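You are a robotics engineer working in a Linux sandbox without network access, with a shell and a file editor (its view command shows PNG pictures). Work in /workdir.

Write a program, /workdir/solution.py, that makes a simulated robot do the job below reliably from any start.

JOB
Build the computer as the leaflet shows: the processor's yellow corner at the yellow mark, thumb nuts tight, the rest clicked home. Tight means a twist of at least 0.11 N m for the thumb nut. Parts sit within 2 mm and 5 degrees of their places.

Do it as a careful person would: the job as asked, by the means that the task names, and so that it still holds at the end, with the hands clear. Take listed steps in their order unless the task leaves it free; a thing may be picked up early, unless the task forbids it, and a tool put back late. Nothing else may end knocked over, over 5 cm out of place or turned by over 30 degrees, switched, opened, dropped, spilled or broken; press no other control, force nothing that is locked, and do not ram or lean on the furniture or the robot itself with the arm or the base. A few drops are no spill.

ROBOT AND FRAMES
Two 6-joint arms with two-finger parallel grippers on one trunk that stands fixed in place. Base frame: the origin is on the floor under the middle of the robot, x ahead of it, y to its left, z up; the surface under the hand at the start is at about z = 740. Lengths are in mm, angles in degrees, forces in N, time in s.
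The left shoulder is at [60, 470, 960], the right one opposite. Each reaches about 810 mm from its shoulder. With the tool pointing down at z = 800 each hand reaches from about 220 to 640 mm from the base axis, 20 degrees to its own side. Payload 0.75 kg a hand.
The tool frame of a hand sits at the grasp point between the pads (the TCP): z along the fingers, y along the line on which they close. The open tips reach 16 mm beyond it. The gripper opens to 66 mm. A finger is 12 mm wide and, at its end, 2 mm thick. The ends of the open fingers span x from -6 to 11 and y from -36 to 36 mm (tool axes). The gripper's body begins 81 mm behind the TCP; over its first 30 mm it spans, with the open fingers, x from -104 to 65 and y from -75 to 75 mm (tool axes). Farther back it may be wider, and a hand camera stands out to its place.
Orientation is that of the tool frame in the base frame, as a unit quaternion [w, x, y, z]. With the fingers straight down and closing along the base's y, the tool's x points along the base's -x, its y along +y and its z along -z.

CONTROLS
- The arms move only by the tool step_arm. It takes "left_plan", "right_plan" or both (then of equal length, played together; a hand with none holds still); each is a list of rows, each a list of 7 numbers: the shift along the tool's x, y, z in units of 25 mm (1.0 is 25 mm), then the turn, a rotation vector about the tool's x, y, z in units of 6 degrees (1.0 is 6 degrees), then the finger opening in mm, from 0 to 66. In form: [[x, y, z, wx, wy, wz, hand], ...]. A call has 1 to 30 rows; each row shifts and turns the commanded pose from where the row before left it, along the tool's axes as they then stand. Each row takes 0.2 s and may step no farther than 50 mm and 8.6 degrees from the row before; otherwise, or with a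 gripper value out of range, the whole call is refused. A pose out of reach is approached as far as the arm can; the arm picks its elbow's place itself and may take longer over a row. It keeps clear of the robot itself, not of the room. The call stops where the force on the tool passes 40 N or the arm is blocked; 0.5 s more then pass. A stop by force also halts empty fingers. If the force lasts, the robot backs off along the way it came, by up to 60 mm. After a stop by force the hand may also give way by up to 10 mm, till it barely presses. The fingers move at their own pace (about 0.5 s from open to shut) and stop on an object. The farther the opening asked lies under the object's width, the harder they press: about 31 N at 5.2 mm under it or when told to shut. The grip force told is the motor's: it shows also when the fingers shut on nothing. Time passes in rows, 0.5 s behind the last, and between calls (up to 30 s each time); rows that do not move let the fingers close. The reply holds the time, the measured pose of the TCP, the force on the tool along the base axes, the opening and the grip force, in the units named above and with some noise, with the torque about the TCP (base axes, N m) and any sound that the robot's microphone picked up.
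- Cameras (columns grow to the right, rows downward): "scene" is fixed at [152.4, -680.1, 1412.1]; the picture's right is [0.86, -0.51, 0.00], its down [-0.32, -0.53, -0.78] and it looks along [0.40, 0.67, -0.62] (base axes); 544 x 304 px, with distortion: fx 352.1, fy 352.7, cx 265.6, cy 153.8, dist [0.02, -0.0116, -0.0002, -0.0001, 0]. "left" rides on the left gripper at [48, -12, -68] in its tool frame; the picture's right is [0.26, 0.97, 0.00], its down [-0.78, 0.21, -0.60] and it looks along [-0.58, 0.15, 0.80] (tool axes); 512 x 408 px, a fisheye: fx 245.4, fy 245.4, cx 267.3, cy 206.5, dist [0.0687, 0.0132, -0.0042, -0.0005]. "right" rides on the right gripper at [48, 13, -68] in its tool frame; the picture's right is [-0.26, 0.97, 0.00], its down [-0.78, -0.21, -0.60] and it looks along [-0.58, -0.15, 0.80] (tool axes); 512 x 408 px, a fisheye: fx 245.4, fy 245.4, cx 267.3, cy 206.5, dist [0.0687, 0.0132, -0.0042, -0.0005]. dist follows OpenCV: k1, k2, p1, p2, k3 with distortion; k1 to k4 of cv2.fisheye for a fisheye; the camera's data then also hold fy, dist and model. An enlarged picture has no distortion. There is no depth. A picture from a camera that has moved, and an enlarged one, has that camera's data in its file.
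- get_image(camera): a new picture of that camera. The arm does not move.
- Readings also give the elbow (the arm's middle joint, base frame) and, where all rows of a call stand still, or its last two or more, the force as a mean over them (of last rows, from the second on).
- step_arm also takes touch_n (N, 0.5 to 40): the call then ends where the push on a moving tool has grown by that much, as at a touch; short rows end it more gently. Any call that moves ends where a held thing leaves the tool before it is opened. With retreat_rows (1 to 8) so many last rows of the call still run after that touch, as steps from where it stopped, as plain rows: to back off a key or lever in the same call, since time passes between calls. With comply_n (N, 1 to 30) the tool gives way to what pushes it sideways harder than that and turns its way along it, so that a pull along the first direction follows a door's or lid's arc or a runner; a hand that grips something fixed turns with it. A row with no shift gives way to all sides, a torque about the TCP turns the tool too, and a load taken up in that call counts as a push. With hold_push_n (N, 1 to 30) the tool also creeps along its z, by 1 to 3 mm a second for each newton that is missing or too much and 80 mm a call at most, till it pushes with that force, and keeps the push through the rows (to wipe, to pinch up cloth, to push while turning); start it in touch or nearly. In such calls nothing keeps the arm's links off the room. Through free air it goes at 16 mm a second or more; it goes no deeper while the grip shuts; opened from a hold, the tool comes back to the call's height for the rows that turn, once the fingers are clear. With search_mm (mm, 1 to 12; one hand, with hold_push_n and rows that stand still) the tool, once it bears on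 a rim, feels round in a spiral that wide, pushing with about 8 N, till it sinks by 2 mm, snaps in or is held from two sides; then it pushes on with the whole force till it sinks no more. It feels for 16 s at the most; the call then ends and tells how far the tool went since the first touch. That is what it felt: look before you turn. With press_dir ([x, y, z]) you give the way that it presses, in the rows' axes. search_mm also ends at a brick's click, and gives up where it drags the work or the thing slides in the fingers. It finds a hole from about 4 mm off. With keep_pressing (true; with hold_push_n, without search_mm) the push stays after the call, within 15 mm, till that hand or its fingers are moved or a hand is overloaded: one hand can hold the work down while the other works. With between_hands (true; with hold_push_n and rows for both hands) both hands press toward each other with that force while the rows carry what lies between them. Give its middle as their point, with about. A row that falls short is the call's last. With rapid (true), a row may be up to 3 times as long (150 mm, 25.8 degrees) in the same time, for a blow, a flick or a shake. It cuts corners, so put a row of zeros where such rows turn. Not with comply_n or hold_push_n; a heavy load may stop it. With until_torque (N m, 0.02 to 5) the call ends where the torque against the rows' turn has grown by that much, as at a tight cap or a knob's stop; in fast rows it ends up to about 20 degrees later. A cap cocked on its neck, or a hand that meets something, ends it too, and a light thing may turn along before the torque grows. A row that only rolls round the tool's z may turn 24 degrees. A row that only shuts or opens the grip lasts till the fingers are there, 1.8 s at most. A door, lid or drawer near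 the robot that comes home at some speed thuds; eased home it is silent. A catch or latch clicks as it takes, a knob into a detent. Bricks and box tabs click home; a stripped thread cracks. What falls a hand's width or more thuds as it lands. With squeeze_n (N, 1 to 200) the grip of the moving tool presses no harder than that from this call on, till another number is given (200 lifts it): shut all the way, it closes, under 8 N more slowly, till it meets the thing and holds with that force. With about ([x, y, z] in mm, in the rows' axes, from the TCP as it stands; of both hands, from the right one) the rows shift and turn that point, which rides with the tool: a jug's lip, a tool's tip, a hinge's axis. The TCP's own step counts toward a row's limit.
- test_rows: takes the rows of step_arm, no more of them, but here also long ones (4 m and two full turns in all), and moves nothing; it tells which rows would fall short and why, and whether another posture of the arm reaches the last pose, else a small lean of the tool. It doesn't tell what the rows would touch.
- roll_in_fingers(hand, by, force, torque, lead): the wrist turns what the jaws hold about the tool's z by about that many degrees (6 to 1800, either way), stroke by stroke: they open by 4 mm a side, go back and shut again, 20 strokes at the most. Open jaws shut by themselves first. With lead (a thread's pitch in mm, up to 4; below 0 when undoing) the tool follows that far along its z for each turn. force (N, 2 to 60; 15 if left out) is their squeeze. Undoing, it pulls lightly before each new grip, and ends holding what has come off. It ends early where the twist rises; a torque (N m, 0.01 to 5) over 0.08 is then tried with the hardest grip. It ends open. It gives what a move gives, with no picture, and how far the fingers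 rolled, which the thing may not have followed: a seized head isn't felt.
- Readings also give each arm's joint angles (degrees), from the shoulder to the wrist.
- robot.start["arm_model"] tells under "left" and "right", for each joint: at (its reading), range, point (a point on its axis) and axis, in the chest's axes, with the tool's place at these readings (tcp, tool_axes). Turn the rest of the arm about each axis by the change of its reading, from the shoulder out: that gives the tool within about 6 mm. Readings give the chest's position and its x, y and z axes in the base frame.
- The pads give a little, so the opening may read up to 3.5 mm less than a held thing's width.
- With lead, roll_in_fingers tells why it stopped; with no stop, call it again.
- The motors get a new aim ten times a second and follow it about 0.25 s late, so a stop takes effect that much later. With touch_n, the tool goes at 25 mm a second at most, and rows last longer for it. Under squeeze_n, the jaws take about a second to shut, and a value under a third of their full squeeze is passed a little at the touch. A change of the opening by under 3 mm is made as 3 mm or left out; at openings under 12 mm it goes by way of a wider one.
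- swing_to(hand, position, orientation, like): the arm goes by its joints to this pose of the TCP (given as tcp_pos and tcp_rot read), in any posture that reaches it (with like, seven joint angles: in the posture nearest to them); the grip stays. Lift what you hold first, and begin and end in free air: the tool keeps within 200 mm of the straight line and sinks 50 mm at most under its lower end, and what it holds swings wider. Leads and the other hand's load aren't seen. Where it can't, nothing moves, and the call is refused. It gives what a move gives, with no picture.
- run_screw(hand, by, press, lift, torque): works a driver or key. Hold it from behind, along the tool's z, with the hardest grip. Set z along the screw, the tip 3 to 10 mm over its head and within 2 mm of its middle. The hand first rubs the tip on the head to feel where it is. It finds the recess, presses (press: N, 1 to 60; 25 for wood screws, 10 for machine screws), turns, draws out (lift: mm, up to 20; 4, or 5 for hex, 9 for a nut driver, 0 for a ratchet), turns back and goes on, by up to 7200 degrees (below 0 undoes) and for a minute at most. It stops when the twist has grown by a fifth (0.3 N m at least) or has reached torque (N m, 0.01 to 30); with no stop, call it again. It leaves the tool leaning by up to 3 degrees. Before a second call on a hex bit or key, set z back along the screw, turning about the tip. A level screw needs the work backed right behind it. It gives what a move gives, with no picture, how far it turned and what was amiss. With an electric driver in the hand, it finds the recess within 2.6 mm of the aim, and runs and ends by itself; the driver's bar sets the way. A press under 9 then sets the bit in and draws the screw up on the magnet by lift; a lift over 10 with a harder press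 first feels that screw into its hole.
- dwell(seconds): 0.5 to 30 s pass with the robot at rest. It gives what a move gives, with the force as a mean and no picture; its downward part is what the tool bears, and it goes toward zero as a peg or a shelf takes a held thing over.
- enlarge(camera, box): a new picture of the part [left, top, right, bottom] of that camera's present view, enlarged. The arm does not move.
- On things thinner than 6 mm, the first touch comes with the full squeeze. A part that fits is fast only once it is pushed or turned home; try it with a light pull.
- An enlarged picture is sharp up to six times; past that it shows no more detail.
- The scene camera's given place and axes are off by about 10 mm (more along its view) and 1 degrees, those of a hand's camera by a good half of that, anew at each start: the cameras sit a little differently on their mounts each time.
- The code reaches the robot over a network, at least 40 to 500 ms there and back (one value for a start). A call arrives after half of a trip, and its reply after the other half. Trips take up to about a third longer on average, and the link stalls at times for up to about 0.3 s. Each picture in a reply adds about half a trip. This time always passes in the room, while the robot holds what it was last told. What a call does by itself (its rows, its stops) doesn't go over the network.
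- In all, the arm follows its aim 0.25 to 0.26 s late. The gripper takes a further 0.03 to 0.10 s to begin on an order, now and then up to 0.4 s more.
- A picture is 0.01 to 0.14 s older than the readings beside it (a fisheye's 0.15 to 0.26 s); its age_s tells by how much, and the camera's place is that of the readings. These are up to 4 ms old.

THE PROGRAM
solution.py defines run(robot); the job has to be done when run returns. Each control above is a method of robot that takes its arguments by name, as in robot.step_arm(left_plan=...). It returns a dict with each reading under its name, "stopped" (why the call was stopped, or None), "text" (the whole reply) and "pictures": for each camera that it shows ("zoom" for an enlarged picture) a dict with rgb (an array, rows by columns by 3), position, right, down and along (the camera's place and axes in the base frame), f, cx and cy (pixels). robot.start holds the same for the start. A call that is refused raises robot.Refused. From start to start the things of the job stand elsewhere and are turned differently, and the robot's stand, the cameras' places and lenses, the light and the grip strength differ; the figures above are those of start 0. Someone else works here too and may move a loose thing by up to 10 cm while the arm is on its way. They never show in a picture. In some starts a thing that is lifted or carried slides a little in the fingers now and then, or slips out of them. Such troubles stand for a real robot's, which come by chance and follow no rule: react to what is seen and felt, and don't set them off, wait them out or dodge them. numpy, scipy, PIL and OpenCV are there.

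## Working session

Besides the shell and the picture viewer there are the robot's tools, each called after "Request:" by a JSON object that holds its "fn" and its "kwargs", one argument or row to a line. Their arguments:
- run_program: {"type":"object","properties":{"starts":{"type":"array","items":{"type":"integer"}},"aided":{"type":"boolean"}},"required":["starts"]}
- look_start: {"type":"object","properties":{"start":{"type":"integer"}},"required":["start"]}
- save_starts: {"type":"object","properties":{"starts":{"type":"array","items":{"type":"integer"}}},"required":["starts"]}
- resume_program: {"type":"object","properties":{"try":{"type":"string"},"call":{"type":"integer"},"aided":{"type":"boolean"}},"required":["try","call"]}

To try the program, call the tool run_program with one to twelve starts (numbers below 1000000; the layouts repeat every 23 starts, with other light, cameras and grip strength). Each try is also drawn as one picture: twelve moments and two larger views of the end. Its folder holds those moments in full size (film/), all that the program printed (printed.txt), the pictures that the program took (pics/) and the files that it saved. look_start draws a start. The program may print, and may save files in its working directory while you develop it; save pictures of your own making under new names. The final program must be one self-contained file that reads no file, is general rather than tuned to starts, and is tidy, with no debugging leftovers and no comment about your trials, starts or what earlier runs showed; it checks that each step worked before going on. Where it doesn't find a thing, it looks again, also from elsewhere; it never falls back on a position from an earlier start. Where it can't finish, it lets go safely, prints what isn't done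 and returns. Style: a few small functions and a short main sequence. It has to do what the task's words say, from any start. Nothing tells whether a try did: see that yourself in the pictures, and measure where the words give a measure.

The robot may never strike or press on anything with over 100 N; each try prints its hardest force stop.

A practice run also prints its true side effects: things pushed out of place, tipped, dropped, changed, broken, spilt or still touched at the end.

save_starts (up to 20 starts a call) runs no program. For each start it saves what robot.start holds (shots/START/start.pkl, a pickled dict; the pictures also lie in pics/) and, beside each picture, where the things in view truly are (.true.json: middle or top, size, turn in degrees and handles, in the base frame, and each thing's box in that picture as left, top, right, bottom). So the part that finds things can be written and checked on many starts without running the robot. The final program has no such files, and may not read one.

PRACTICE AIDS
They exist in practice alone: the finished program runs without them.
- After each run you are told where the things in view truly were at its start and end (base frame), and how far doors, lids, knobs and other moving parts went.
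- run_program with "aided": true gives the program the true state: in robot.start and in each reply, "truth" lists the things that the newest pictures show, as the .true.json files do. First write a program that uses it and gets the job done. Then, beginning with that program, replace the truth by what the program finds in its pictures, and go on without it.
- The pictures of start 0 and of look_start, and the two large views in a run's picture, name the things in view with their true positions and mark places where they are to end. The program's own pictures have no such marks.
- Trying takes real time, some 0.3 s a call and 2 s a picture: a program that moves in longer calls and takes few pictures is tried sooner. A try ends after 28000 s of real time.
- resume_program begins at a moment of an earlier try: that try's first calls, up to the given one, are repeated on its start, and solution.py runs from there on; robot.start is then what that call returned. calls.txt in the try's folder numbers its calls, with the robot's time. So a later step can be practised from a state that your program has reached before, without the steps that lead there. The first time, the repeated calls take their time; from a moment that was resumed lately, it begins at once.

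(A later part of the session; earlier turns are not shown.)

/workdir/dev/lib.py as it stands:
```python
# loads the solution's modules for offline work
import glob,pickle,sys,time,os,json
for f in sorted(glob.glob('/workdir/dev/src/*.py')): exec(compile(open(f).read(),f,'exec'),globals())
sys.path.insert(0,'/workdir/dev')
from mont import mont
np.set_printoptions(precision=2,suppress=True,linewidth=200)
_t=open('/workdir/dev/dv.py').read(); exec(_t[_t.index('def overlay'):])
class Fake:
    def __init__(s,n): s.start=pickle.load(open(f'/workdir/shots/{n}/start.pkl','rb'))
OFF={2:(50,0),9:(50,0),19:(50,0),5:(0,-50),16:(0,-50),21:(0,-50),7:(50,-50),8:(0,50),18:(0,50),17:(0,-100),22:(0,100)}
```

```bash
cd /workdir/dev/src; cat a_geom.py b_vision.py
```

```text
import numpy as np
import cv2
from scipy.spatial import ConvexHull
from scipy.spatial.transform import Rotation


# ---------------------------------------------------------------- geometry

X, Y, Z = np.eye(3)


def unit(v):
    v = np.asarray(v, float)
    return v / np.maximum(np.linalg.norm(v, axis=-1, keepdims=True), 1e-9)


def rot(v):
    """Rotation matrix of a rotation vector in degrees."""
    return Rotation.from_rotvec(np.radians(v)).as_matrix()


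def rotvec(R):
    return np.degrees(Rotation.from_matrix(R[:3, :3]).as_rotvec())


def frame(p=(0, 0, 0), R=None):
    T = np.eye(4)
    T[:3, 3] = p
    if R is not None:
        T[:3, :3] = R
    return T


def inv(T):
    return frame(-T[:3, :3].T @ T[:3, 3], T[:3, :3].T)


def apply(T, points):
    return np.asarray(points, float) @ T[:3, :3].T + T[:3, 3]


def twist(d):
    """Pose from a shift (mm) and a rotation vector (degrees)."""
    return frame(d[:3], rot(d[3:]))


def untwist(T):
    return np.r_[T[:3, 3], rotvec(T)]


def turned(T, v, about):
    """T turned by the rotation vector v (world axes) about a world point."""
    return frame(about, rot(v)) @ frame(-np.asarray(about, float)) @ T


def shifted(T, v):
    return frame(v) @ T


def angle(a, b):
    return np.degrees(np.arccos(np.clip(unit(a) @ unit(b), -1, 1)))


def heading(v):
    return np.degrees(np.arctan2(v[1], v[0]))


def wrap(a):
    return (a + 180) % 360 - 180


# ---------------------------------------------------------------- solid models

class Solid:
    """A convex solid with a colour; `side` is the colour of its upright faces."""

    def __init__(self, points, colour, side=None, weight=1.0):
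        self.points = np.asarray(points, float)
        self.colour, self.weight = colour, weight
        self.side = colour if side is None else side
        hull = ConvexHull(self.points)
        self.planes, face = np.unique(hull.equations.round(4) + 0.0, axis=0, return_inverse=True)
        face = face.ravel()
        self.edges = [(*np.delete(tri, k), face[i], face[j])
                      for i, tri in enumerate(hull.simplices)
                      for k, j in enumerate(hull.neighbors[i]) if j > i and face[i] != face[j]]


def prism(outline, z0, z1, colour, **more):
    return Solid([(x, y, z) for x, y in outline for z in (z0, z1)], colour, **more)


def box(x0, x1, y0, y1, z0, z1, colour, **more):
    return prism([(x0, y0), (x1, y0), (x1, y1), (x0, y1)], z0, z1, colour, **more)


def block(x, y, dx, dy, z0, z1, colour, **more):
    return box(x - dx / 2, x + dx / 2, y - dy / 2, y + dy / 2, z0, z1, colour, **more)


def disc(x, y, r, z0, z1, colour, sides=16, turn=0, **more):
    a = np.radians(turn + np.arange(sides) * 360 / sides)
    r = r * (1.012 if sides == 16 else 1)
    return prism(np.c_[x + r * np.cos(a), y + r * np.sin(a)], z0, z1, colour, **more)


class Shape:
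    """Solids joined to one rigid model, with sample points along their edges."""

    def __init__(self, solids, spacing=1.0):
        self.solids = solids
        count = max(len(s.planes) for s in solids)
        self.planes = np.array([s.planes[np.arange(count) % len(s.planes)] for s in solids], np.float32)
        self.low = np.array([s.points.min(0) for s in solids])
        self.high = np.array([s.points.max(0) for s in solids])
        self.centres = (self.low + self.high) / 2
        self.radii = np.linalg.norm(self.high - self.low, axis=1) / 2
        self.colours = np.array([[s.side, s.colour] for s in solids], float)
        rows = []
        for k, s in enumerate(solids):
            for a, b, f, g in s.edges if s.weight else ():
                a, b = s.points[a], s.points[b]
                length = np.linalg.norm(b - a)
                if length > 0.4:
                    n = max(1, int(length / max(spacing, length / 150)))
                    rest = np.r_[(b - a) / length, s.planes[f, :3], s.planes[g, :3], length / n, s.weight, k]
                    rows.append(np.c_[a + np.outer((np.arange(n) + 0.5) / n, b - a), np.tile(rest, (n, 1))])
        self.samples = np.vstack(rows) if rows else np.zeros((0, 15))
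        self.middle = (self.low.min(0) + self.high.max(0)) / 2
        self.radius = np.linalg.norm(self.high.max(0) - self.middle)

    def cast(self, origin, rays):
        """Depth, solid and face normal of the first hit of each ray that hits."""
        to = self.centres - origin
        ray, solid = np.nonzero((rays @ to.T) > np.sqrt(np.maximum((to ** 2).sum(1) - self.radii ** 2, 0))
                                - 1e9 * ((to ** 2).sum(1) < self.radii ** 2))
        step = 1 / np.where(np.abs(rays) < 1e-9, 1e-9, rays)[ray]
        t0, t1 = (self.low[solid] - origin) * step, (self.high[solid] - origin) * step
        near = np.minimum(t0, t1).max(1) <= np.maximum(t0, t1).min(1)
        ray, solid = ray[near], solid[near]
        height = (self.planes[..., :3] @ origin + self.planes[..., 3])[solid]
        slope = np.einsum('nfk,nk->nf', self.planes[solid, :, :3], rays[ray].astype(np.float32))
        t = -height / np.where(np.abs(slope) < 1e-9, 1e-9, slope)
        entry = np.where(slope <= -1e-9, t, -np.inf)
        depth, face = entry.max(1, initial=-np.inf), entry.argmax(1) if len(ray) else ray
        hit = (depth <= np.where(slope > -1e-9, t, np.inf).min(1, initial=np.inf)) & (depth > 0)
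        order = np.flatnonzero(hit)[np.argsort(-depth[hit])]
        return ray[order], depth[order], solid[order], self.planes[solid[order], face[order], :3]

    def skin(self, spacing):
        """Points spread over the surface, corners included."""
        points = []
        for s in self.solids:
            for corners in s.points[ConvexHull(s.points).simplices]:
                n = int(np.linalg.norm(corners - corners[[1, 2, 0]], axis=1).max() / spacing * 1.5) + 1
                points += [np.array([i, j, n - i - j]) @ corners / n for i in range(n + 1) for j in range(n + 1 - i)]
        points = np.array(points)
        points = points[np.unique((points / spacing).round(), axis=0, return_index=True)[1]]
        return np.vstack([points] + [s.points for s in self.solids if len(s.points) <= 8])

    def distance(self, points, within=30):
        """Roughly how far each point lies outside the shape."""
        found = np.full(len(points), float(within))
        close = np.flatnonzero(((points > self.low.min(0) - within) & (points < self.high.max(0) + within)).all(1))
        outside = np.maximum(np.maximum(self.low - points[close, None], points[close, None] - self.high), 0)
        boxed = np.linalg.norm(outside, axis=2)
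        point, solid = np.nonzero(boxed < within)
        planes = self.planes[solid]
        faced = (np.einsum('nfk,nk->nf', planes[..., :3], points[close[point]]) + planes[..., 3]).max(1, initial=-99)
        np.minimum.at(found, close[point], np.where(faced > 0, np.maximum(faced, boxed[point, solid]), faced))
        return found


class Body:
    """A shape at a pose in the world."""

    def __init__(self, shape, pose):
        self.shape, self.pose = shape, pose

    def distance(self, points):
        return self.shape.distance(apply(inv(self.pose), points))


def cast(bodies, origin, rays):
    """Depth, body index, normal and shaded colour of what each ray meets first."""
    n = len(rays)
    depth, index, normal, colour = np.full(n, np.inf), np.full(n, -1), np.zeros((n, 3)), np.full((n, 3), np.nan)
    for k, body in enumerate(bodies):
        back = inv(body.pose)
        ray, t, solid, face = body.shape.cast(apply(back, origin), rays @ back[:3, :3].T)
        first = t < depth[ray]
        ray, solid, face = ray[first], solid[first], face[first]
        depth[ray], index[ray], normal[ray] = t[first], k, face @ body.pose[:3, :3].T
        colour[ray] = body.shape.colours[solid, (face[:, 2] > 0.7).astype(int)]
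    return depth, index, normal, colour * (0.65 + 0.35 * np.clip(normal[:, 2:], -0.5, 1))


# ---------------------------------------------------------------- pictures and model fitting

def tone(rgb):
    """Colours on a scale on which shade and colour cast are mere offsets."""
    return np.log(np.asarray(rgb, np.float32) + 18)


class Shot:
    """A picture and the pose of the camera that took it."""

    def __init__(self, picture, pose):
        self.rgb, self.pose = picture['rgb'], pose
        self.size = np.array(self.rgb.shape[1::-1])
        self.f = np.array([picture['f'], picture.get('fy', picture['f'])])
        self.c = np.array([picture['cx'], picture['cy']]) - 0.5
        self.model = picture.get('model')
        self.k = picture.get('dist')
        self.slopes = {}

    def bend(self, a):
        """Distorted radius in focal lengths at an angle from the axis."""
        if self.model == 'fisheye':
            return a * (1 + sum(k * a ** (2 * i + 2) for i, k in enumerate(self.k)))
        r = np.tan(np.minimum(a, 1.4))
        return r * (1 + self.k[0] * r ** 2 + self.k[1] * np.minimum(r, 1.2) ** 4) if self.model else r

    def project(self, points):
        q = apply(inv(self.pose), points)
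        r = np.maximum(np.hypot(q[..., 0], q[..., 1]), 1e-9)
        a = np.minimum(np.arctan2(r, q[..., 2]), 1.6)
        return q[..., :2] * (self.bend(a) / r)[..., None] * self.f + self.c

    def rays(self, pixels):
        q = (pixels - self.c) / self.f
        r = np.maximum(np.linalg.norm(q, axis=-1), 1e-9)
        table = np.linspace(0, 1.4, 1500)
        a = np.interp(r, self.bend(table), table)
        return np.concatenate([q * (np.sin(a) / r)[..., None], np.cos(a)[..., None]], -1) @ self.pose[:3, :3].T

    def inside(self, pixels, margin=4):
        ok = ((pixels > margin) & (pixels < self.size - 1 - margin)).all(-1)
        if self.model == 'fisheye':
            ok &= np.linalg.norm(pixels - self.c, axis=-1) < 1.1 * self.f[0] - margin
        return ok

    def slope(self, blur):
        """Colour gradients along x and y, scaled to the height of a step."""
        if blur not in self.slopes:
            smooth = cv2.GaussianBlur(tone(self.rgb), (0, 0), blur)
            gain = 2.5 * np.hypot(blur, 1) / 8
            self.slopes[blur] = np.dstack([cv2.Sobel(smooth, -1, 1, 0, scale=gain),
                                           cv2.Sobel(smooth, -1, 0, 1, scale=gain)])
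        return self.slopes[blur]


def lookup(image, pixels):
    flat = pixels.reshape(len(pixels), -1, 2).astype(np.float32)
    parts = [cv2.remap(image[..., i:i + 3], flat, None, cv2.INTER_LINEAR) for i in range(0, image.shape[2], 3)]
    return np.concatenate(parts, -1).reshape(*pixels.shape[:-1], -1)


class Edges:
    """The edges of some bodies that a shot should show, with the colour step across each."""

    def __init__(self, shot, bodies, others, gap=5.0):
        self.shot = shot
        eye = shot.pose[:3, 3]
        found = [self.facing(body, gap) for body in bodies]
        points, tangents, weight = (np.concatenate(part) for part in zip(*found))
        pixels = shot.project(points)
        along = unit(shot.project(points + 0.1 * tangents) - pixels)
        across = along[:, ::-1] * [-1, 1]
        n, distance = len(points), np.linalg.norm(points - eye, axis=1)
        sides = [shot.rays(pixels + side * across) for side in (1.2, -1.2)]
        depth, index, normal, colour = cast(bodies + others, eye, np.vstack([unit(points - eye), *sides]))
        ok = (depth[:n] > distance - 0.4) & (np.minimum(depth[n:2 * n], depth[2 * n:]) > distance * 0.96 - 2)
        tones = tone(np.nan_to_num(colour[n:], nan=120))
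        step = tones[:n] - tones[n:]
        size = np.linalg.norm(step, axis=1)
        known = (index[n:2 * n] >= 0) & (index[2 * n:] >= 0)
        crease = (normal[n:2 * n] * normal[2 * n:]).sum(1) < 0.8
        signed = size > np.where(known, 0.4, 1.2)
        ok &= signed | ((crease | (size > 0.15)) & (np.maximum(tones[:n], tones[n:]).max(1) > 4.0))
        self.points, self.pixels, self.across = points[ok], pixels[ok], across[ok]
        self.step, self.signed = unit(step)[ok].astype(np.float32), signed[ok]
        self.weight = (weight * np.where(signed, np.minimum(size, 1), 0.3))[ok]

    def facing(self, body, gap):
        """Samples of one body that face the camera, thinned to a gap in pixels."""
        shot, rows = self.shot, body.shape.samples
        view = apply(inv(body.pose), shot.pose[:3, 3]) - rows[:, :3]
        front = [(view * rows[:, k:k + 3]).sum(1) > 0 for k in (6, 9)]
        sharp = (rows[:, 6:9] * rows[:, 9:12]).sum(1) < 0.8
        rows = rows[(front[0] != front[1]) | (front[0] & sharp)]
        points, tangents = apply(body.pose, rows[:, :3]), rows[:, 3:6] @ body.pose[:3, :3].T
        pixels = shot.project(points)
        length = np.linalg.norm(shot.project(points + tangents * rows[:, 12:13]) - pixels, axis=1)
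        total = np.cumsum(np.minimum(length, gap) * shot.inside(pixels)) // gap
        keep = np.diff(total, prepend=0) > 0
        return points[keep], tangents[keep], rows[keep, 13]

    def motion(self, base):
        """Pixel motion of the samples per unit of each of the six pose changes in the base frame."""
        local = apply(inv(base), self.points)
        moves = [self.shot.project(apply(base @ twist(0.05 * d), local)) for d in np.eye(6)]
        return (np.stack(moves, -1) - self.pixels[..., None]) / 0.05

    def response(self, pixels, blur, some=slice(None)):
        """How well the picture at these pixels (samples by trials) looks like each edge, from 0 to 1."""
        g = lookup(self.shot.slope(blur), pixels)
        across, step = self.across[some, None].astype(np.float32), self.step[some, None]
        normal = g[..., :3] * across[..., :1] + g[..., 3:] * across[..., 1:]
        skew = np.linalg.norm(g[..., :3] * across[..., 1:] - g[..., 3:] * across[..., :1], axis=-1)
        size = np.linalg.norm(normal, axis=-1)
        match = (normal * step).sum(-1)
        match = np.where(self.signed[some, None], match - 0.4 * np.sqrt(np.maximum(size ** 2 - match ** 2, 0)), size)
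        match = np.maximum(match - 0.7 * skew, 0)
        return match / (match + 0.25)

    def measure(self, reach, blur):
        """Offset to the best edge nearby along each sample's normal, and its strength."""
        offsets = np.arange(-reach, reach + 0.1, 0.5)
        score = self.response(self.pixels[:, None] + offsets[:, None] * self.across[:, None], blur)
        peak = (score[:, 1:-1] >= score[:, :-2]) & (score[:, 1:-1] > score[:, 2:])
        best = (score[:, 1:-1] * peak * np.exp(-0.7 * (offsets[1:-1] / reach) ** 2)).argmax(1)
        rows = np.arange(len(best))
        a, b, c = (score[rows, best + k] for k in range(3))
        exact = offsets[best + 1] + 0.25 * np.clip((c - a) / np.maximum(2 * b - a - c, 1e-6), -1, 1)
        return exact, b * peak[rows, best] * (b > 0.15)


class Fit:
    """The rigid move that lays some bodies onto their edges in the shots.

    `spread` gives the expected error (mm and degrees) along and about the axes of `base`:
    six numbers, or the square root of a covariance matrix.
    """

    def __init__(self, shots, bodies, others, base, spread, search=True):
        self.shots, self.bodies, self.others = shots, bodies, others
        self.base, self.spread = base, np.diag(spread) if np.ndim(spread) == 1 else spread
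        self.change, self.score, self.count = np.zeros(6), 0.0, 0
        self.doubt = self.spread @ self.spread.T
        if search:
            self.search()
        for reach, blur in ((5, 1.3), (3, 0.9)):
            self.refine(reach, blur)

    @property
    def move(self):
        return self.base @ twist(self.change) @ inv(self.base)

    def edges(self, gap):
        bodies = [Body(b.shape, self.move @ b.pose) for b in self.bodies]
        found = [Edges(shot, bodies, self.others, gap) for shot in self.shots]
        return [e for e in found if len(e.points) > 3]

    def search(self, trials=500):
        """Annealed random search through the expected error, from blurred to sharp."""
        rng = np.random.default_rng(0)
        sets = []
        for e in self.edges(5):
            some = rng.permutation(len(e.points))[:400 // len(self.shots)]
            sets.append((e, some, e.motion(self.base)[some] @ self.spread))
        if not sets:
            return
        motion = np.concatenate([m for _, _, m in sets])
        metric = np.einsum('nij,nik->jk', motion, motion) / len(motion)
        wide = np.sqrt(np.trace(metric))
        pool, blurs = np.zeros((1, 6)), [b for b in (9, 6, 6, 4, 4, 2.5, 2.5, 1.3) if b < max(0.5 * wide, 3)]
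        for k, blur in enumerate(blurs):
            scatter = np.linalg.cholesky(np.linalg.inv(np.eye(6) + (k > 0) * metric / blur ** 2))
            count = trials * (1 if k else 4)
            pool = np.vstack([pool, pool[rng.integers(len(pool), size=count)] + rng.normal(size=(count, 6)) @ scatter.T])
            score = sum(e.weight[some] @ e.response(e.pixels[some, None] + np.einsum('nij,tj->nti', m, pool), blur, some)
                        for e, some, m in sets) / sum(e.weight[some].sum() for e, some, _ in sets)
            pool = pool[np.argsort(0.002 * (pool ** 2).sum(1) - score)[:24 if k < 3 else 8]]
        self.change = self.spread @ pool[0]

    def refine(self, reach, blur):
        """Robust least squares on the distances to the nearest matching edges."""
        found = self.edges(4)
        if not found:
            self.score, self.count = 0.0, 0
            return
        base = self.base @ twist(self.change)
        J = np.vstack([np.einsum('ni,nij->nj', e.across, e.motion(base)) for e in found])
        offset, strength = (np.concatenate(part) for part in zip(*(e.measure(reach, blur) for e in found)))
        weight = np.concatenate([e.weight for e in found])
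        prior, d = np.linalg.inv(self.spread @ self.spread.T), np.zeros(6)
        for scale in np.geomspace(0.6 * reach, 0.25 * reach, 6):
            w = weight * strength / (1 + ((offset - J @ d) / scale) ** 2) ** 2
            information = J.T @ (J * w[:, None]) + prior
            d = np.linalg.solve(information, J.T @ (w * offset) - prior @ self.change)
        self.change = untwist(twist(self.change) @ twist(d))
        good = (np.abs(offset - J @ d) < 1.3) & (strength > 0)
        self.score, self.count = (weight * good).sum() / weight.sum(), int(good.sum())
        self.doubt = np.linalg.inv(information)


def camera_pose(picture):
    """The pose that the robot reports for a picture's camera."""
    u, _, v = np.linalg.svd(np.array([picture['right'], picture['down'], picture['along']]).T)
    return frame(picture['position'], u @ v)




def hue(rgb):
    """Colour without its brightness."""
    t = tone(rgb)
    return t - t.mean(-1, keepdims=True)
```

```bash
cd /workdir/dev/src; cat c_kit.py d_kin.py
```

```text
# ---------------------------------------------------------------- the kit
# The world frame is the kit's: its origin is the middle of the mat's top, its axes are the base's.

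BLUE, WOOD, GREY, BLACK, GREEN = (70, 105, 155), (165, 120, 80), (115, 115, 125), (24, 24, 26), (50, 115, 78)
WHITE, GOLD, DARK, RED, TEAL = (225, 225, 225), (215, 180, 80), (72, 70, 76), (175, 30, 30), (25, 135, 140)
YELLOW, COPPER, PURPLE, CREAM = (220, 175, 45), (150, 75, 35), (80, 40, 140), (215, 195, 160)
STEEL, LIME, SLATE = (190, 190, 200), (60, 160, 60), (50, 65, 90)
QUARTERS = ((1, 1), (-1, 1), (-1, -1), (1, -1))
BOARD_HOLES = ((-90, -90), (90, 90), (-50, -90), (-30, 90))


def rounded(x, y, dx, dy, r, z0, z1, colour, **more):
    a = np.radians([0, 30, 60, 90])
    return prism([(x + sx * (dx / 2 - r + r * c), y + sy * (dy / 2 - r + r * s))
                  for sx, sy in QUARTERS for c, s in zip(np.cos(a), np.sin(a))], z0, z1, colour, **more)


def guides(x, y, dx, dy, lx, ly, wall, z0, z1):
    """Four corner brackets round a seat."""
    walls = []
    for sx, sy in QUARTERS:
        px, py = x + sx * dx / 2, y + sy * dy / 2
        walls += [box(px, px + sx * wall, py - sy * ly, py + sy * wall, z0, z1, BLACK, weight=0.5),
                  box(px - sx * lx, px, py, py + sy * wall, z0, z1, BLACK, weight=0.5)]
    return walls


BENCH = Shape([
    box(-215, 400, -800, 800, -40, -8, WOOD, weight=0),
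    block(0, 0, 355.5, 831.2, -8, 0, BLUE, side=WOOD, weight=0.5),
    *[box(-180, 180, s * 418.3, s * 432, -8, 12.7, WOOD, weight=0.2) for s in (1, -1)],
    rounded(45, 0, 220, 300, 7.7, 0, 9.6, GREY, side=DARK),
    *[disc(45 + x, 40 + y, 5.45, 9.6, 18, (235, 210, 120), sides=6, side=(130, 100, 35)) for x, y in BOARD_HOLES],
    *[disc(45 + x, 40 + y, 1.7, 18, 29, WHITE, weight=0.5) for x, y in BOARD_HOLES[:2]],
    *[disc(45 + x, 40 + y, 2.2, 18, 24, GREY, weight=0) for x, y in BOARD_HOLES[2:]],
    disc(-30, -110, 13.9, 9.6, 28, DARK, side=BLACK), disc(-30, -110, 9.5, 28, 28.1, (8, 8, 8)),
    *[block(95, y, 78.6, 15.6, 9.6, 32, BLACK) for y in (-94, -126)],
    *[block(110, y, 78, 15, 0, 17, SLATE, weight=0) for y in (-300, -360)],
    *[block(90, y, 137, 7, 0, 7.9, SLATE, weight=0) for y in (-195, -240)]])
LEAFLET = Shape([box(195, 400, -300, 300, -8, 300, WHITE, weight=0)])

BOARD = Shape([
    block(0, 0, 200, 200, 0, 2, GREEN),
    block(42, 12, 38.3, 38.3, 2, 3.8, GOLD), *guides(42, 12, 38.5, 38.5, 8.3, 8.3, 1.4, 2, 6.2),
    block(-16, 25, 20.3, 70, 2, 4, DARK), *guides(-16, 25, 20.3, 70.4, 1, 26.2, 3.2, 2, 4.1),
    prism([(10.8, 31.4), (10.8, 43.3), (22.7, 43.3)], 2, 2.1, YELLOW),
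    block(-84, -50, 27.7, 29.2, 2, 6.3, GREY),
    block(-88, 46.5, 8, 31.8, 2, 8.8, WHITE), block(-52, 16, 8, 92.8, 2, 8.8, WHITE),
    *[block(31, y, 136.5, 6.5, 2, 8, BLACK, weight=0.3) for y in (-65, -87)],
    box(-14.8, 75, 76.2, 100, 2, 29.2, STEEL, side=(35, 70, 50)),
    *[disc(42, y, 4.5, 2, 13.8, WHITE, side=(20, 60, 35), weight=0.5) for y in (-40, 64)],
    *[disc(42, y, 2, 13.8, 25, STEEL, weight=0) for y in (-40, 64)],
    *[disc(88, 12 * k - 22, 3.1, 2, 9.6, WHITE, side=(20, 60, 35)) for k in range(7)],
    *[disc(x, y, r, 2, z, colour) for x, y in BOARD_HOLES for r, z, colour in ((5.7, 2.1, WHITE), (2.85, 2.2, BLACK))]])
PROCESSOR = Shape([block(0, 0, 38, 38, 0, 1.3, GREEN), block(0, 0, 33.8, 33.8, 1.3, 4, (165, 165, 160)),
                   prism([(-16.5, 16.5), (-16.5, 3.5), (-3.5, 16.5)], 4, 4.1, (240, 215, 80))])
COOLER = Shape([block(0, 0, 36, 36, 0, 9.4, COPPER, weight=0), block(0, 0, 52.2, 78.4, 9.4, 31.8, COPPER, weight=0.6),
                block(0, 0, 18, 119.8, 6.5, 8.5, STEEL), *[disc(0, y, 3.05, 8.5, 8.6, BLACK) for y in (52, -52)],
                *guides(0, 0, 51.3, 51.3, 9.6, 9.6, 1.6, 31.8, 36)])
FAN = Shape([rounded(0, 0, 50.1, 50.1, 3, 0, 15.2, CREAM, side=(130, 115, 90)), disc(0, 0, 22.9, 15.2, 15.3, (45, 42, 38))])
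SINK = Shape([block(0, 0, 22, 72, 0, 3, (45, 25, 95), weight=0.5), block(0, 0, 20.3, 72, 3, 13.5, PURPLE, side=(40, 20, 90))])
NUT = Shape([disc(0, 0, 5.15, 0, 29.2, RED, side=(130, 15, 15)), disc(0, 0, 8.5, 29.2, 43, RED, side=(130, 15, 15))])
MEMORY = Shape([block(0, 0, 132.6, 7.3, 6.1, 35.9, RED), box(-66.3, -34.5, -3.65, 3.65, 35.9, 36, WHITE),
                block(0, 0, 131, 1.4, 0, 6.1, GOLD, weight=0)])
GRAPHICS = Shape([block(0, 0, 16, 162, 5, 70.2, DARK, side=(45, 47, 55)), block(0, 0, 1.6, 88, 0, 5, GOLD, weight=0)])
SOUND = Shape([block(0, 0, 11.8, 107.4, 7.3, 56.7, YELLOW), block(0, 0, 1.6, 26, 0, 7.3, GOLD, weight=0)])
DRIVE = Shape([block(0, 0, 69.6, 6.9, 0, 100, TEAL)])
BUTTON = Shape([disc(0, 0, 9, 0, 17, SLATE, weight=0.3), disc(0, 0, 11.95, 17, 23.5, LIME, side=(40, 115, 45)),
                disc(0, 0, 8, 23.5, 25.5, LIME, weight=0)])

FINGER = [Solid([(x, y, 15) for x in (-2.2, 7.8) for y in (0, 1.4)]
                + [(x, y, -39) for x in (-20.4, 19.3) for y in (4.8, 22.9)], BLACK),
          Solid([(x, y, z) for z, xs, ys in ((-39, (-20.4, 19.3), (4.8, 22.9)), (-52, (-25, 29), (6, 28)),
                                             (-81, (-22, 22), (8, 28))) for x in xs for y in ys], BLACK, weight=0)]
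FINGERS = Shape(FINGER), Shape([Solid(s.points * [1, -1, 1], BLACK, weight=s.weight) for s in FINGER])
PALM = Shape([box(-22, 22, -75, 75, -108, -81, BLACK, weight=0), box(-30, 30, -32, 32, -215, -108, BLACK, weight=0),
              box(-104, -30, -23, 23, -140, -96, BLACK, weight=0)])


PINCH = np.array([2.8, 0, 10])


class Grasp:
    """A way to hold a part: the tool's pose in the part's frame, the width held, and how much to shun it."""

    def __init__(self, pose, width, cost, skew=0):
        self.pose, self.width, self.cost, self.skew = pose, width, cost, skew


def pinches(point, axis, width, way=-Z, tilts=range(-60, 61, 5), skews=(0,), cost=0.0):
    """Grasps that close along `axis` and reach as deep as `point` along `way`, tilted about that axis and skewed."""
    found = []
    for tilt in tilts:
        along = rot(np.multiply(axis, tilt)) @ way
        middle = point - 5 * way * (np.cos(np.radians(tilt)) + abs(np.sin(np.radians(tilt))))
        for across in (axis, -axis):
            for skew in skews:
                R = rot(way * skew) @ np.array([np.cross(across, along), across, along]).T
                found.append(Grasp(frame(middle - R @ PINCH, R), width, cost + abs(tilt) / 60 + abs(skew) / 5, skew))
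    return found


def slid(point, along, offsets, price, *how, **more):
    """The same pinches at several offsets along a line, at a price for each mm."""
    return [g for d in offsets for g in pinches(np.array(point) + d * along, *how, cost=price * abs(d), **more)]


def round_pinches(z, width, **more):
    return [g for turn in range(0, 180, 15) for g in pinches(z * Z, rot(Z * turn) @ Y, width, **more)]


class Kind:
    """A kind of part: its shape, where the kit keeps it, how it can be held, and the turns that leave it alike."""

    def __init__(self, name, shape, homes, grasps, turns=(0,)):
        self.name, self.shape, self.homes, self.grasps, self.turns = name, shape, homes, grasps, turns
        self.skin = shape.skin(max(5, shape.radius / 8))


SKEWS = (0, -6, 6, -12, 12, -18, 18, -24, 24)
ANY_TURN = range(0, 360, 15)
KINDS = {kind.name: kind for kind in (
    Kind('motherboard', BOARD, [(50, 290, 12)], slid((12, 88.1, 8), X, (0, -10), 0.02, Y, 23.8)),
    Kind('processor', PROCESSOR, [(-115, 210, 10)],
         [g for a, b in ((X, Y), (Y, X)) for g in slid((0, 0, -0.7), a, (0, -4, 4), 0.1, b, 38, skews=SKEWS)]),
    Kind('cooler', COOLER, [(-115, 330, 0)], slid((0, 0, 18), Y, (0, -10, 10, -20, 20), 0.05, X, 52.2, skews=SKEWS), (0, 180)),
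    Kind('thumb nut', NUT, [(-120, y, 0) for y in (135, 83, 31, -21)], round_pinches(30.5, 17.5), ANY_TURN),
    Kind('fan', FAN, [(-120, -90, 0)],
         [g for a, b in ((X, Y), (Y, X)) for g in slid((0, 0, 4), a, (0, -7, 7), 0.05, b, 50, skews=SKEWS)], (0, 90, 180, 270)),
    Kind('heat sink', SINK, [(-135, -185, 0)], slid((0, 0, 4), Y, (0, -12, 12, -24, 24), 0.03, X, 20.3), (0, 180)),
    Kind('memory stick', MEMORY, [(90, -195, 2), (90, -240, 2)], slid((0, 0, 18), X, range(-45, 46, 15), 0.03, Y, 7.3)),
    Kind('sound card', SOUND, [(-85, -320.7, 2)], slid((0, 0, 36), Y, range(-30, 31, 15), 0.03, X, 11.8)),
    Kind('graphics card', GRAPHICS, [(-20, -317.6, 2)], slid((0, 0, 48), Y, range(-45, 46, 15), 0.03, X, 16)),
    Kind('power button', BUTTON, [(-140, -290, 0)], round_pinches(18, 24), ANY_TURN),
    Kind('drive', DRIVE, [(110, -300, 0), (110, -360, 0)], slid((0, 0, 78), X, (0, -15, 15), 0.03, Y, 6.9)))}


class Part(Body):
    """A part; `seen` tells that its place is roughly known, `sure` that it can serve as a landmark."""

    def __init__(self, kind, home):
        super().__init__(kind.shape, frame(home))
        self.kind, self.seen, self.sure, self.fitted = kind, True, True, False


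# ---------------------------------------------------------------- arm kinematics

SHOULDER = {'left': np.array([60.0, 470, 960]), 'right': np.array([60.0, -470, 960])}
SIGNS = {'left': np.array([-1, 1, 1, -1, 1, -1]), 'right': np.ones(6)}
AXES = (Z, Y, Y, Z, Y, Z)
LINKS = np.array([(0, 0, 0), (60, 0, 300), (0, 0, 300), (0, 0, 0), (0, 0, 0), (0, 0, 199.7)])
LOWEST, HIGHEST = np.array([-170, -100, 22, -165, -100, -170]), np.array([170, 69, 170, 165, 120, 170])


def chain(side, q):
    """The frame of each joint, and last that of the tool."""
    frames = [frame(SHOULDER[side])]
    for turn, axis, link in zip(q, AXES, LINKS):
        R = rot(axis * turn)
        frames.append(frames[-1] @ frame(R @ link, R))
    return frames


def forward(side, q):
    return chain(side, q)[-1]


def jacobian(side, q):
    """Shift (mm) and turn (degrees) of the tool per degree of each joint."""
    *joints, tool = chain(side, q)
    axes = np.array([T[:3, :3] @ axis for T, axis in zip(joints, AXES)])
    arms = tool[:3, 3] - np.array([T[:3, 3] for T in joints])
    return np.hstack([np.radians(np.cross(axes, arms)), axes]).T


def stretch(side, T):
    """How far the wrist is from the shoulder; the arm is straight at 606 mm."""
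    return np.linalg.norm(T[:3, 3] - LINKS[5, 2] * T[:3, 2] - SHOULDER[side])


def inverse(side, T, near=None):
    """Joint angles for a tool pose: with the wrist bent down, or else closest to `near`."""
    w = T[:3, 3] - LINKS[5, 2] * T[:3, 2] - SHOULDER[side]
    upper, fore, crank = np.hypot(60, 300), 300, heading((300, 60))
    bend = np.arccos(np.clip((w @ w - upper ** 2 - fore ** 2) / (2 * upper * fore), -1, 0.99))
    lift = heading((w[2], np.hypot(w[0], w[1]))) - heading((upper + fore * np.cos(bend), fore * np.sin(bend)))
    q = [heading(w), lift - crank, np.degrees(bend) + crank]
    M = (rot(Z * q[0]) @ rot(Y * (q[1] + q[2]))).T @ T[:3, :3]
    roll, pitch, spin = heading(M[:2, 2]), angle(M[:, 2], Z), heading((-M[2, 0], M[2, 1]))
    options = [np.array([*q, roll, pitch, spin]), np.array([*q, roll + 180, -pitch, spin + 180])]
    if near is None:
        return options[0]
    return min((near + wrap(option - near) for option in options), key=lambda option: np.abs(option - near).sum())


def gap(A, B):
    """Shift and turn, along the base axes, that lead from pose B to pose A."""
    return np.r_[A[:3, 3] - B[:3, 3], rotvec(A[:3, :3] @ B[:3, :3].T)]


def between(A, B, share):
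    d = gap(B, A) * share
    return frame(A[:3, 3] + d[:3], rot(d[3:]) @ A[:3, :3])


def aimed(azimuth, tilt, roll=0):
    """Tool orientation whose fingers lean by `tilt` from straight down toward `azimuth`."""
    return rot(Z * azimuth) @ rot(Y * (180 - tilt)) @ rot(Z * roll)
```

```bash
cd /workdir/dev/src; cat e_arm.py f_scene.py
```

```text
# ---------------------------------------------------------------- arm control

KIT_AT = np.array([500.0, -20, 748])
STIFFNESS = np.array([1050, 3800, 4500, 700, 1200, 400])
EYES = {'left': twist([47.7, -12.2, -68.2, -31.1, -24.05, 72.35]), 'right': twist([47.7, 12.7, -68.3, -25.72, -33.42, 100.78])}
OPEN = 66
# The errors of an arm's readings: joint offsets, flex of shoulder and elbow, place of the base, play in the joints.
OFFSET, FLEX, BASE, PLAY = slice(0, 6), slice(6, 8), slice(8, 11), slice(11, 17)
PLAY_SIZE = np.array([0.08, 0.08, 0.08, 0.15, 0.15, 0.15])


class Trouble(Exception):
    """A step did not go as it should."""


class Arm:
    """One arm: its readings, the joint angles it is told, and what pictures have taught about its errors."""

    def __init__(self, robot, side):
        self.robot, self.side, self.eye = robot, side, EYES[side]
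        self.errors = np.r_[np.zeros(8), -KIT_AT, np.zeros(6)]
        self.doubt = np.diag(np.r_[1.5, 1.2, 1.5, 2.5, 2.5, 2.5, 1, 1, 15, 15, 1, PLAY_SIZE] ** 2)
        self.edges = np.zeros((2, 6))
        self.opening, self.held, self.grasp, self.aim, self.heard = OPEN, None, None, None, ''
        self.q, self.synced = None, False
        self.read(robot.start)
        self.aim = self.q + self.slack(self.q).mean(0)
        self.told_eye = inv(forward(side, self.q)) @ camera_pose(robot.start['pictures'][side])
        self.sample = {key: value for key, value in robot.start['pictures'][side].items()}

    def read(self, reply):
        side = self.side
        w, *v = reply[side + '_tcp_rot']
        q = np.delete(reply[side + '_joint angles'], 2) * SIGNS[side]
        self.refine(q, frame(reply[side + '_tcp_pos'], Rotation.from_quat([*v, w]).as_matrix()))
        self.force, self.moment = np.array(reply[side + '_force']), np.array(reply[side + '_moment'])
        self.width = reply[side + '_grip_width']

    def refine(self, q, tool):
        """Take in joint readings, sharpened by the finer reading of the tool's pose."""
        J = jacobian(self.side, q)
        q = q + np.linalg.solve(J.T @ J + 2 * np.eye(6), J.T @ gap(tool, forward(self.side, q)))
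        if self.q is not None:
            keep = np.ones(17)
            keep[PLAY] = np.exp(-np.abs(q - self.q) / 6 - 0.05)
            self.errors, self.doubt = self.errors * keep, self.doubt * np.outer(keep, keep)
            self.doubt[PLAY, PLAY] += np.diag((1 - keep[PLAY] ** 2) * PLAY_SIZE ** 2)
        self.q = q

    def levers(self, q):
        """The lever (m) that a weight at the tool has on each joint."""
        return -np.degrees(jacobian(self.side, q)[2]) / 1000

    def joint_errors(self, q):
        """The matrix that turns the errors into angles at the joints."""
        M = np.zeros((6, 17))
        M[:, OFFSET] = M[:, PLAY] = np.eye(6)
        M[1:3, FLEX] = np.diag(self.levers(q)[1:3] - [0.5, 0.3])
        return M

    def true(self, q):
        return shifted(forward(self.side, q + self.joint_errors(q) @ self.errors), self.errors[BASE])

    @property
    def tool(self):
        return self.true(self.q)

    @property
    def shoulder(self):
        return SHOULDER[self.side] + self.errors[BASE]

    def solve(self, T, near=None):
        """The joint readings at which the tool truly stands at T."""
        q = inverse(self.side, shifted(T, -self.errors[BASE]), near)
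        return q - self.joint_errors(q) @ self.errors

    def margin(self, T, near=None):
        """How many degrees the tightest joint has to spare at T."""
        if stretch(self.side, shifted(T, -self.errors[BASE])) > 603:
            return -99.0
        q = self.solve(T, near)
        return min((q - LOWEST).min(), (HIGHEST - q).min(), abs(q[4]) - 8)

    def sensitivity(self):
        H = jacobian(self.side, self.q) @ self.joint_errors(self.q)
        H[:3, BASE] = np.eye(3)
        return H

    def learn(self, tool, doubt):
        """Kalman update from a sighting of the tool's true pose."""
        H = self.sensitivity()
        gain = self.doubt @ H.T @ np.linalg.inv(H @ self.doubt @ H.T + doubt)
        self.errors = self.errors + gain @ gap(tool, self.tool)
        self.doubt = self.doubt - gain @ H @ self.doubt

    def bodies(self):
        tool = self.tool
        return [Body(shape, tool @ frame(Y * s * self.width / 2)) for shape, s in zip(FINGERS, (1, -1))] + [Body(PALM, tool)]

    def slack(self, q):
        """How far the command must lead each joint to move it down and up its scale, against weight and friction."""
        lever = self.levers(q)
        sag = -lever * [0, 2.35, 1.4, 3.5, 3, 0]
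        friction = np.array([0.25, 0.21 + abs(lever[1]), 0.35, 0.15, 0.17, 0.3])
        return np.array([sag - friction, sag + friction]) + self.edges

    def call(self, control, **arguments):
        reply = getattr(self.robot, control)(**arguments)
        self.read(reply)
        self.heard += ' '.join(line for line in reply['text'].splitlines() if 'sound' in line or 'click' in line)
        if self.held:
            self.held.pose = self.tool @ inv(self.grasp.pose)
        return reply

    def swing(self, aim):
        T = forward(self.side, aim)
        *v, w = Rotation.from_matrix(T[:3, :3]).as_quat()
        self.call('swing_to', hand=self.side, position=T[:3, 3].tolist(), orientation=[w, *v],
                  like=np.insert(aim * SIGNS[self.side], 2, 0).tolist())
        self.aim, self.synced = aim, True

    def send(self, aims, **options):
        """Play commanded joint angles as rows."""
        rows, last = [], self.aim
        for aim in aims:
            aim = np.clip(aim, LOWEST - [4, 3, 8, 9, 4, 4], HIGHEST + [4, 0.9, 6, 9, 5, 4])
            d = gap(forward(self.side, aim), forward(self.side, last))
            count = int(max(np.linalg.norm(d[:3]) / 42, np.linalg.norm(d[3:]) / 7.5, np.abs(aim - last).max() / 12)) + 1
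            steps = np.linspace(last, aim, count + 1)
            for a, b in zip(steps, steps[1:]):
                d = untwist(inv(forward(self.side, a)) @ forward(self.side, b))
                rows.append((b, [*(d[:3] / 25).tolist(), *(d[3:] / 6).tolist(), float(self.opening)]))
            last = aim
        for start in range(0, len(rows), 30):
            some = rows[start:start + 30]
            reply = self.call('step_arm', **{self.side + '_plan': [row for _, row in some]}, **options)
            self.aim = some[-1][0]
            if reply['stopped']:
                self.aim = self.q + self.slack(self.q).mean(0)
                self.synced = False
                raise Trouble('the %s arm stopped: %s' % (self.side, reply['stopped']))

    def follow(self, path, free=True, **options):
        """Move through joint readings, leading each joint by its slack; in free air, learn that slack."""
        lead, last, aims, heading_ = self.aim - self.q, self.q, [], np.zeros(6)
        for q in path:
            lead = np.clip(lead + 10 * (q - last), *self.slack(q))
            heading_ = np.clip(heading_ + q - last, -0.3, 0.3)
            aims.append(q + lead)
            last = q
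        before = self.q
        self.send(aims, **options)
        if free:
            beyond = self.aim - self.q - self.slack(self.q)
            moved = heading_ * (np.abs(self.q - before) > 0.15)
            self.edges = np.clip(self.edges + 0.6 * beyond * [(moved < -0.2) | (beyond[0] < 0), (moved > 0.2) | (beyond[1] > 0)],
                                 -0.7, 0.7)

    def line(self, start, goal, pace):
        """Joint readings along a straight line, `pace` mm apart and closer toward the end."""
        d = gap(goal, start)
        count = int(max(np.linalg.norm(d[:3]), 4 * np.linalg.norm(d[3:])) / pace) + 1
        shares = np.r_[np.arange(1, count) / count, 1 - 0.4 / count, 1 - 0.12 / count, 1]
        path = [self.q]
        for share in shares:
            path.append(self.solve(between(start, goal, share), path[-1]))
        return path[1:]

    def move(self, goal, pace=10, free=True):
        self.follow(self.line(self.tool, goal, pace), free)

    def settle(self, goal, point=PINCH, within=(0.5, 2.0), tries=5):
        """Nudge the tool until a point of it is close enough to its goal, sideways and in height."""
        for _ in range(tries):
            miss = apply(goal, point) - apply(self.tool, point)
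            if np.hypot(*miss[:2]) < within[0] and abs(miss[2]) < within[1] and np.abs(gap(goal, self.tool)[3:]).max() < 0.7:
                return True
            self.follow([self.solve(goal, self.q)] * 2)
        return False

    def grip(self, opening, squeeze=200):
        self.opening = float(np.clip(opening, 0, OPEN))
        self.send([self.aim], squeeze_n=squeeze)

    def bear(self, point, force):
        """The lead of each joint that makes a point of the tool push with a force."""
        lever = self.tool[:3, :3] @ point
        J = jacobian(self.side, self.q)
        return (np.degrees(J[:3]).T @ force + J[3:].T @ np.cross(lever, force)) / STIFFNESS

    def press(self, point, force, rows=4):
        """Push a point of the tool with a force from where it stands, and wait for it to give."""
        sag = self.slack(self.q)
        lead = self.bear(point, force)
        lead = lead + sag.mean(0) + np.clip(lead, *(sag - sag.mean(0)))
        self.send(list(np.linspace(self.aim, self.q + lead, rows + 1)[1:]) + [self.q + lead])

    def relax(self):
        self.send(np.linspace(self.aim, self.q + self.slack(self.q).mean(0), 4)[1:])


# ---------------------------------------------------------------- the scene as the robot knows it

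class Scene:
    """The bench, the parts and both arms, kept in line with the hand cameras' pictures."""

    def __init__(self, robot):
        self.robot = robot
        self.bench, self.leaflet = Body(BENCH, frame()), Body(LEAFLET, frame())
        self.parts = [Part(kind, home) for kind in KINDS.values() for home in kind.homes]
        self.arms = [Arm(robot, side) for side in SHOULDER]

    def other(self, arm):
        return self.arms[arm is self.arms[0]]

    def hands(self):
        return [body for arm in self.arms for body in arm.bodies()]

    def picture(self, arm, point=None, radius=None):
        """The whole view of a hand's camera, or an enlarged one of a ball round a point."""
        camera = arm.tool @ arm.eye
        if point is None:
            picture = self.robot.get_image(camera=arm.side)['pictures'][arm.side]
            arm.refine(arm.q, camera_pose(picture) @ inv(arm.told_eye))
            return Shot(picture, arm.tool @ arm.eye)
        wide = Shot(arm.sample, camera)
        half = np.clip(wide.f[0] * radius / np.linalg.norm(point - camera[:3, 3]), 40, 130)
        middle = np.clip(wide.project(point), half, wide.size - half)
        reply = self.robot.enlarge(camera=arm.side, box=[int(v) for v in (*(middle - half), *(middle + half))])
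        return Shot(reply['pictures']['zoom'], camera)

    def locate(self, arm, shots, without=()):
        """Find the camera among the things whose places are sure, and learn the arm's errors from that."""
        marks = [self.bench] + [part for part in self.parts if part.sure and part not in without]
        others = self.hands() + [part for part in self.parts if part not in marks and part.seen]
        for widen in (1.3, 3):
            H, tool = arm.sensitivity(), arm.tool
            spread = widen * np.linalg.cholesky(H @ arm.doubt @ H.T + np.diag([1, 1, 1, 0.1, 0.1, 0.1]))
            fit = Fit(shots, marks, others, frame(tool[:3, 3]), spread)
            if fit.score > 0.45 and fit.count > 60:
                arm.learn(inv(fit.move) @ tool, 4 * fit.doubt + np.diag([0.02, 0.02, 0.02, 0.004, 0.004, 0.004]))
                break
        for shot in shots:
            shot.pose = arm.tool @ arm.eye
        if arm.held:
            arm.held.pose = arm.tool @ inv(arm.grasp.pose)
        return fit.score > 0.45

    def look(self, arm, point=None, radius=45, without=()):
        shots = [self.picture(arm)]
        self.locate(arm, shots, without)
        if point is not None:
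            shots.append(self.picture(arm, point, radius))
        return shots

    def calibrate_eye(self, arm, shots):
        """Find where the camera sits on its hand from the outline of the open fingers."""
        for spread in ([5, 5, 6, 0.4, 0.4, 0.4], [3, 3, 4, 0.3, 0.3, 0.3]):
            for shot in shots:
                shot.pose = arm.tool @ arm.eye
            fit = Fit(shots, arm.bodies()[:2], [], shots[0].pose, spread)
            arm.eye = inv(arm.tool) @ inv(fit.move) @ shots[0].pose

    def find_kit(self, shots):
        """Shift the kit under the first pictures until its colours match them."""
        xs, ys = np.meshgrid(np.arange(-200, 200, 14.0), np.arange(-440, 440, 14.0))
        eye = np.array([0, 0, 5000.0])
        rays = unit(np.c_[xs.ravel(), ys.ravel(), np.zeros(xs.size)] - eye)
        depth, _, _, colour = cast([self.bench] + self.parts, eye, rays)
        points, model = eye + rays * depth[:, None], hue(colour)
        shifts = np.array([(x, y, 0) for x in range(-120, 121, 10) for y in range(-180, 181, 10)], float)
        total = np.zeros(len(shifts))
        for shot in shots:
            pixels = shot.project(points + shifts[:, None])
            seen = lookup(cv2.GaussianBlur(shot.rgb, (0, 0), 4), pixels)
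            w = (shot.inside(pixels) & (seen.max(-1) > 55))[..., None]
            a, b = (w * (v - (w * v).sum(1, keepdims=True) / (1 + w.sum(1, keepdims=True))) for v in (hue(seen), model))
            total += (a * b).sum((1, 2)) / np.sqrt(((a * a).sum((1, 2)) + 3) * ((b * b).sum((1, 2)) + 3))
        for arm in self.arms:
            arm.errors[BASE] -= shifts[total.argmax()]

    def measure(self, part, shots, spread, base=None, search=True):
        """Fit a part's pose to the shots; tells how well it matched."""
        others = self.hands() + [self.bench] + [other for other in self.parts if other is not part and other.seen]
        base = frame(apply(part.pose, part.shape.middle)) if base is None else base
        fit = Fit(shots, [part], others, base, spread, search)
        if fit.score > 0.4 and fit.count > 12:
            part.pose = fit.move @ part.pose
        return fit.score if fit.count > 12 else 0.0

    def measure_held(self, arm, shots, spread=(1.5, 0.8, 1.5, 1.5, 3, 1.5)):
        tool = arm.tool
        score = self.measure(arm.held, shots, spread, tool @ frame(PINCH))
        arm.grasp.pose = inv(arm.held.pose) @ tool
        return score
```

```bash
cd /workdir/dev; cat src/g_plan.py t17.py t16.py
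```

```text
# ---------------------------------------------------------------- planning

TIP_SKIN, ROOT_SKIN, PALM_SKIN = Shape(FINGER[:1]).skin(4), Shape(FINGER[1:]).skin(10), PALM.skin(12)
BALL = unit([(x, y, z) for x in (-1, 0, 1) for y in (-1, 0, 1) for z in (-1, 0, 1) if x or y or z])


def hand_skin(arm, opening):
    """Points on a hand in the tool frame, and the room that each of them wants."""
    fingers = [(skin + Y * opening / 2) * [1, s, 1] for skin in (TIP_SKIN, ROOT_SKIN) for s in (1, -1)]
    camera = apply(EYES[arm.side], 10.5 * BALL - 11 * Z)
    points = np.vstack(fingers + [camera, PALM_SKIN])
    return points, np.interp(points[:, 2], [-100, -60, 0], [5, 3.5, 0])


def room(scene, arm, tool, opening, moved=None):
    """The room that a hand has to spare at a pose, with some parts put at other poses."""
    points, wanted = hand_skin(arm, opening)
    points, moved = apply(tool, points), moved or {}
    bodies = [scene.bench, scene.leaflet] + [Body(p.shape, moved.get(p, p.pose)) for p in scene.parts if p.seen or p in moved]
    return min((body.distance(points) - wanted).min() for body in bodies)


def headroom(scene, arm, tool):
    """The room round a hand and its load on the way somewhere."""
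    points = hand_skin(arm, arm.width)[0][::3]
    if arm.held:
        points = np.vstack([points, apply(inv(arm.grasp.pose), arm.held.kind.skin)])
    points = apply(tool, points)
    bodies = [scene.bench, scene.leaflet] + [p for p in scene.parts if p.seen and p is not arm.held]
    return min(body.distance(points).min() for body in bodies)


def gape(grasp):
    """How far to open the fingers round a part."""
    return min(OPEN, grasp.width + 11 + grasp.width * abs(grasp.skew) / 60)


def reach_cost(arm, tool):
    """What it costs to work at a pose: infinite out of reach, and more near the joints' limits."""
    margin = min(arm.margin(tool), arm.margin(shifted(tool, 25 * Z)) + 2) if arm.margin(tool) > 0 else -1
    return 3 * np.exp(-margin / 2.5) if margin > 0 else np.inf


def room_cost(scene, arm, part, pose, grasp):
    spare = min(room(scene, arm, shifted(pose @ grasp.pose, lift * Z), gape(grasp), {part: pose}) for lift in (0, 14))
    return 2 * np.exp(-spare) if spare > 0 else np.inf


def travel(scene, arm, goal):
    """Carry a hand to a pose, high enough to clear everything."""
    start = arm.tool
    for height in np.arange(min(start[2, 3], goal[2, 3]), 330, 15):
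        high = [shifted(T, Z * max(0, height - T[2, 3])) for T in (start, goal)]
        ends = arm.solve(high[0], arm.q), arm.solve(high[1])
        count = int(max(np.abs(ends[1] - ends[0]).max() / 7, np.linalg.norm(gap(*high)[:3]) / 30)) + 2
        across = list(np.linspace(*ends, count))
        if all(headroom(scene, arm, arm.true(q)) > 24 for q in across):
            break
    if high[0][2, 3] > start[2, 3] + 1:
        arm.follow(arm.line(start, high[0], 15)[:-2])
    if not arm.synced:
        arm.swing(arm.q + arm.slack(arm.q).mean(0))
    down = [arm.solve(between(high[1], goal, s), ends[1]) for s in np.linspace(0, 1, int((high[1] - goal)[2, 3] / 15) + 2)]
    if min(abs(q[4]) for q in across) < 12:
        for q in across[4::5] + across[-1:]:
            arm.swing(q + arm.slack(q).mean(0))
        across = []
    arm.follow(across + down)


def park(scene, arm):
    side = np.sign(SHOULDER[arm.side][1])
    travel(scene, arm, frame(arm.shoulder + [230, -60 * side, 20], aimed(-15 * side, 0)))


def plan_direct(scene, part, goal, arms=None):
    """The best hand, grasp and final pose for taking a part straight to its goal."""
    options = []
    for arm in arms or scene.arms:
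        for grasp in part.kind.grasps:
            cost = grasp.cost + reach_cost(arm, part.pose @ grasp.pose)
            for turn in part.kind.turns if cost < np.inf else ():
                end = goal @ frame(R=rot(Z * turn))
                options.append((cost + reach_cost(arm, end @ grasp.pose) + abs(wrap(turn)) / 900, arm, grasp, end))
    best = (np.inf,)
    for cost, arm, grasp, end in sorted(options, key=lambda option: option[0])[:400]:
        if cost >= best[0]:
            break
        cost += room_cost(scene, arm, part, end, grasp)
        if cost < best[0]:
            cost += room_cost(scene, arm, part, part.pose, grasp)
        if cost < best[0]:
            best = cost, arm, grasp, end
    return best
exec(open('lib.py').read())
B=frame((45,40,18))
steps=[('motherboard',B),('thumb nut',B@frame((-90,-90,2))),('thumb nut',B@frame((90,90,2))),('processor',B@frame((42,12,4))),('cooler',B@frame((42,12,8))),('thumb nut',B@frame((42,-40,16.5))),('thumb nut',B@frame((42,64,16.5))),
 ('heat sink',B@frame((-16,25,4))),('fan',B@frame((42,12,40))),('memory stick',B@frame((31,-65,2))),('memory stick',B@frame((31,-87,2))),('sound card',B@frame((-88,38,2))),('graphics card',B@frame((-52,10,2))),('power button',frame((-30,-110,11))),('drive',frame((95,-94,10))),('drive',frame((95,-126,10)))]
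for off in eval(sys.argv[1]):
    sc=Scene(Fake(29)); print(off)
    for a in sc.arms: a.errors[BASE]-=[*off,0]
    for name,goal in steps:
        if name=='thumb nut':
            p=[p for p in sc.parts if p.kind.name==name and not p.fitted][0]; p.pose=goal; p.fitted=True; continue
        p=[p for p in sc.parts if p.kind.name==name and not p.fitted][0]; t=time.time()
        b=plan_direct(sc,p,goal)
        if b[0]<np.inf:
            c,a,g,e=b; T=e@g.pose
            print('  %-14s %.1f %-5s tilt %.0f az %.0f skew %d cam %s off %s margin %.1f room %.1f'%(name,c,a.side,angle(T[:3,2],-Z),heading(T[:3,2]),g.skew,'up' if T[2,0]>0 else 'dn',apply(g.pose,PINCH).round(0),a.margin(T),room(sc,a,T,gape(g),{p:e})),a.solve(T).round(0),'%.1fs'%(time.time()-t))
        else: print('  ',name,'NONE')
        p.pose=goal; p.fitted=True
exec(open('lib.py').read())
G=[]
for n in range(40):
    r=Fake(n); sc=Scene(r); t=time.time()
    shots=[Shot(r.start['pictures'][a.side],a.tool@a.eye) for a in sc.arms]
    G.append([untwist(inv(forward(a.side,a.q)@EYES[a.side])@camera_pose(r.start['pictures'][a.side])) for a in sc.arms])
    for a,s in zip(sc.arms,shots): sc.calibrate_eye(a,[s]); s.pose=a.tool@a.eye
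    sc.find_kit(shots); off=np.array([*OFF.get(n%23,(0,0)),0])
    out=[n,-sc.arms[0].errors[BASE]-KIT_AT-off]
    for a,s in zip(sc.arms,shots):
        for k in range(2):
            s.pose=a.tool@a.eye; ok=sc.locate(a,[s])
        f=Fit([s],[sc.bench]+sc.parts,sc.hands(),a.tool,[1,1,1,.3,.3,.3],False)
        out+=[ok,round(f.score,2),(-a.errors[BASE]-KIT_AT-off).round(0),a.errors[OFFSET].round(1)]
    print(*out,round(time.time()-t,1))
print(np.mean(G,0),np.std(G,0))
```

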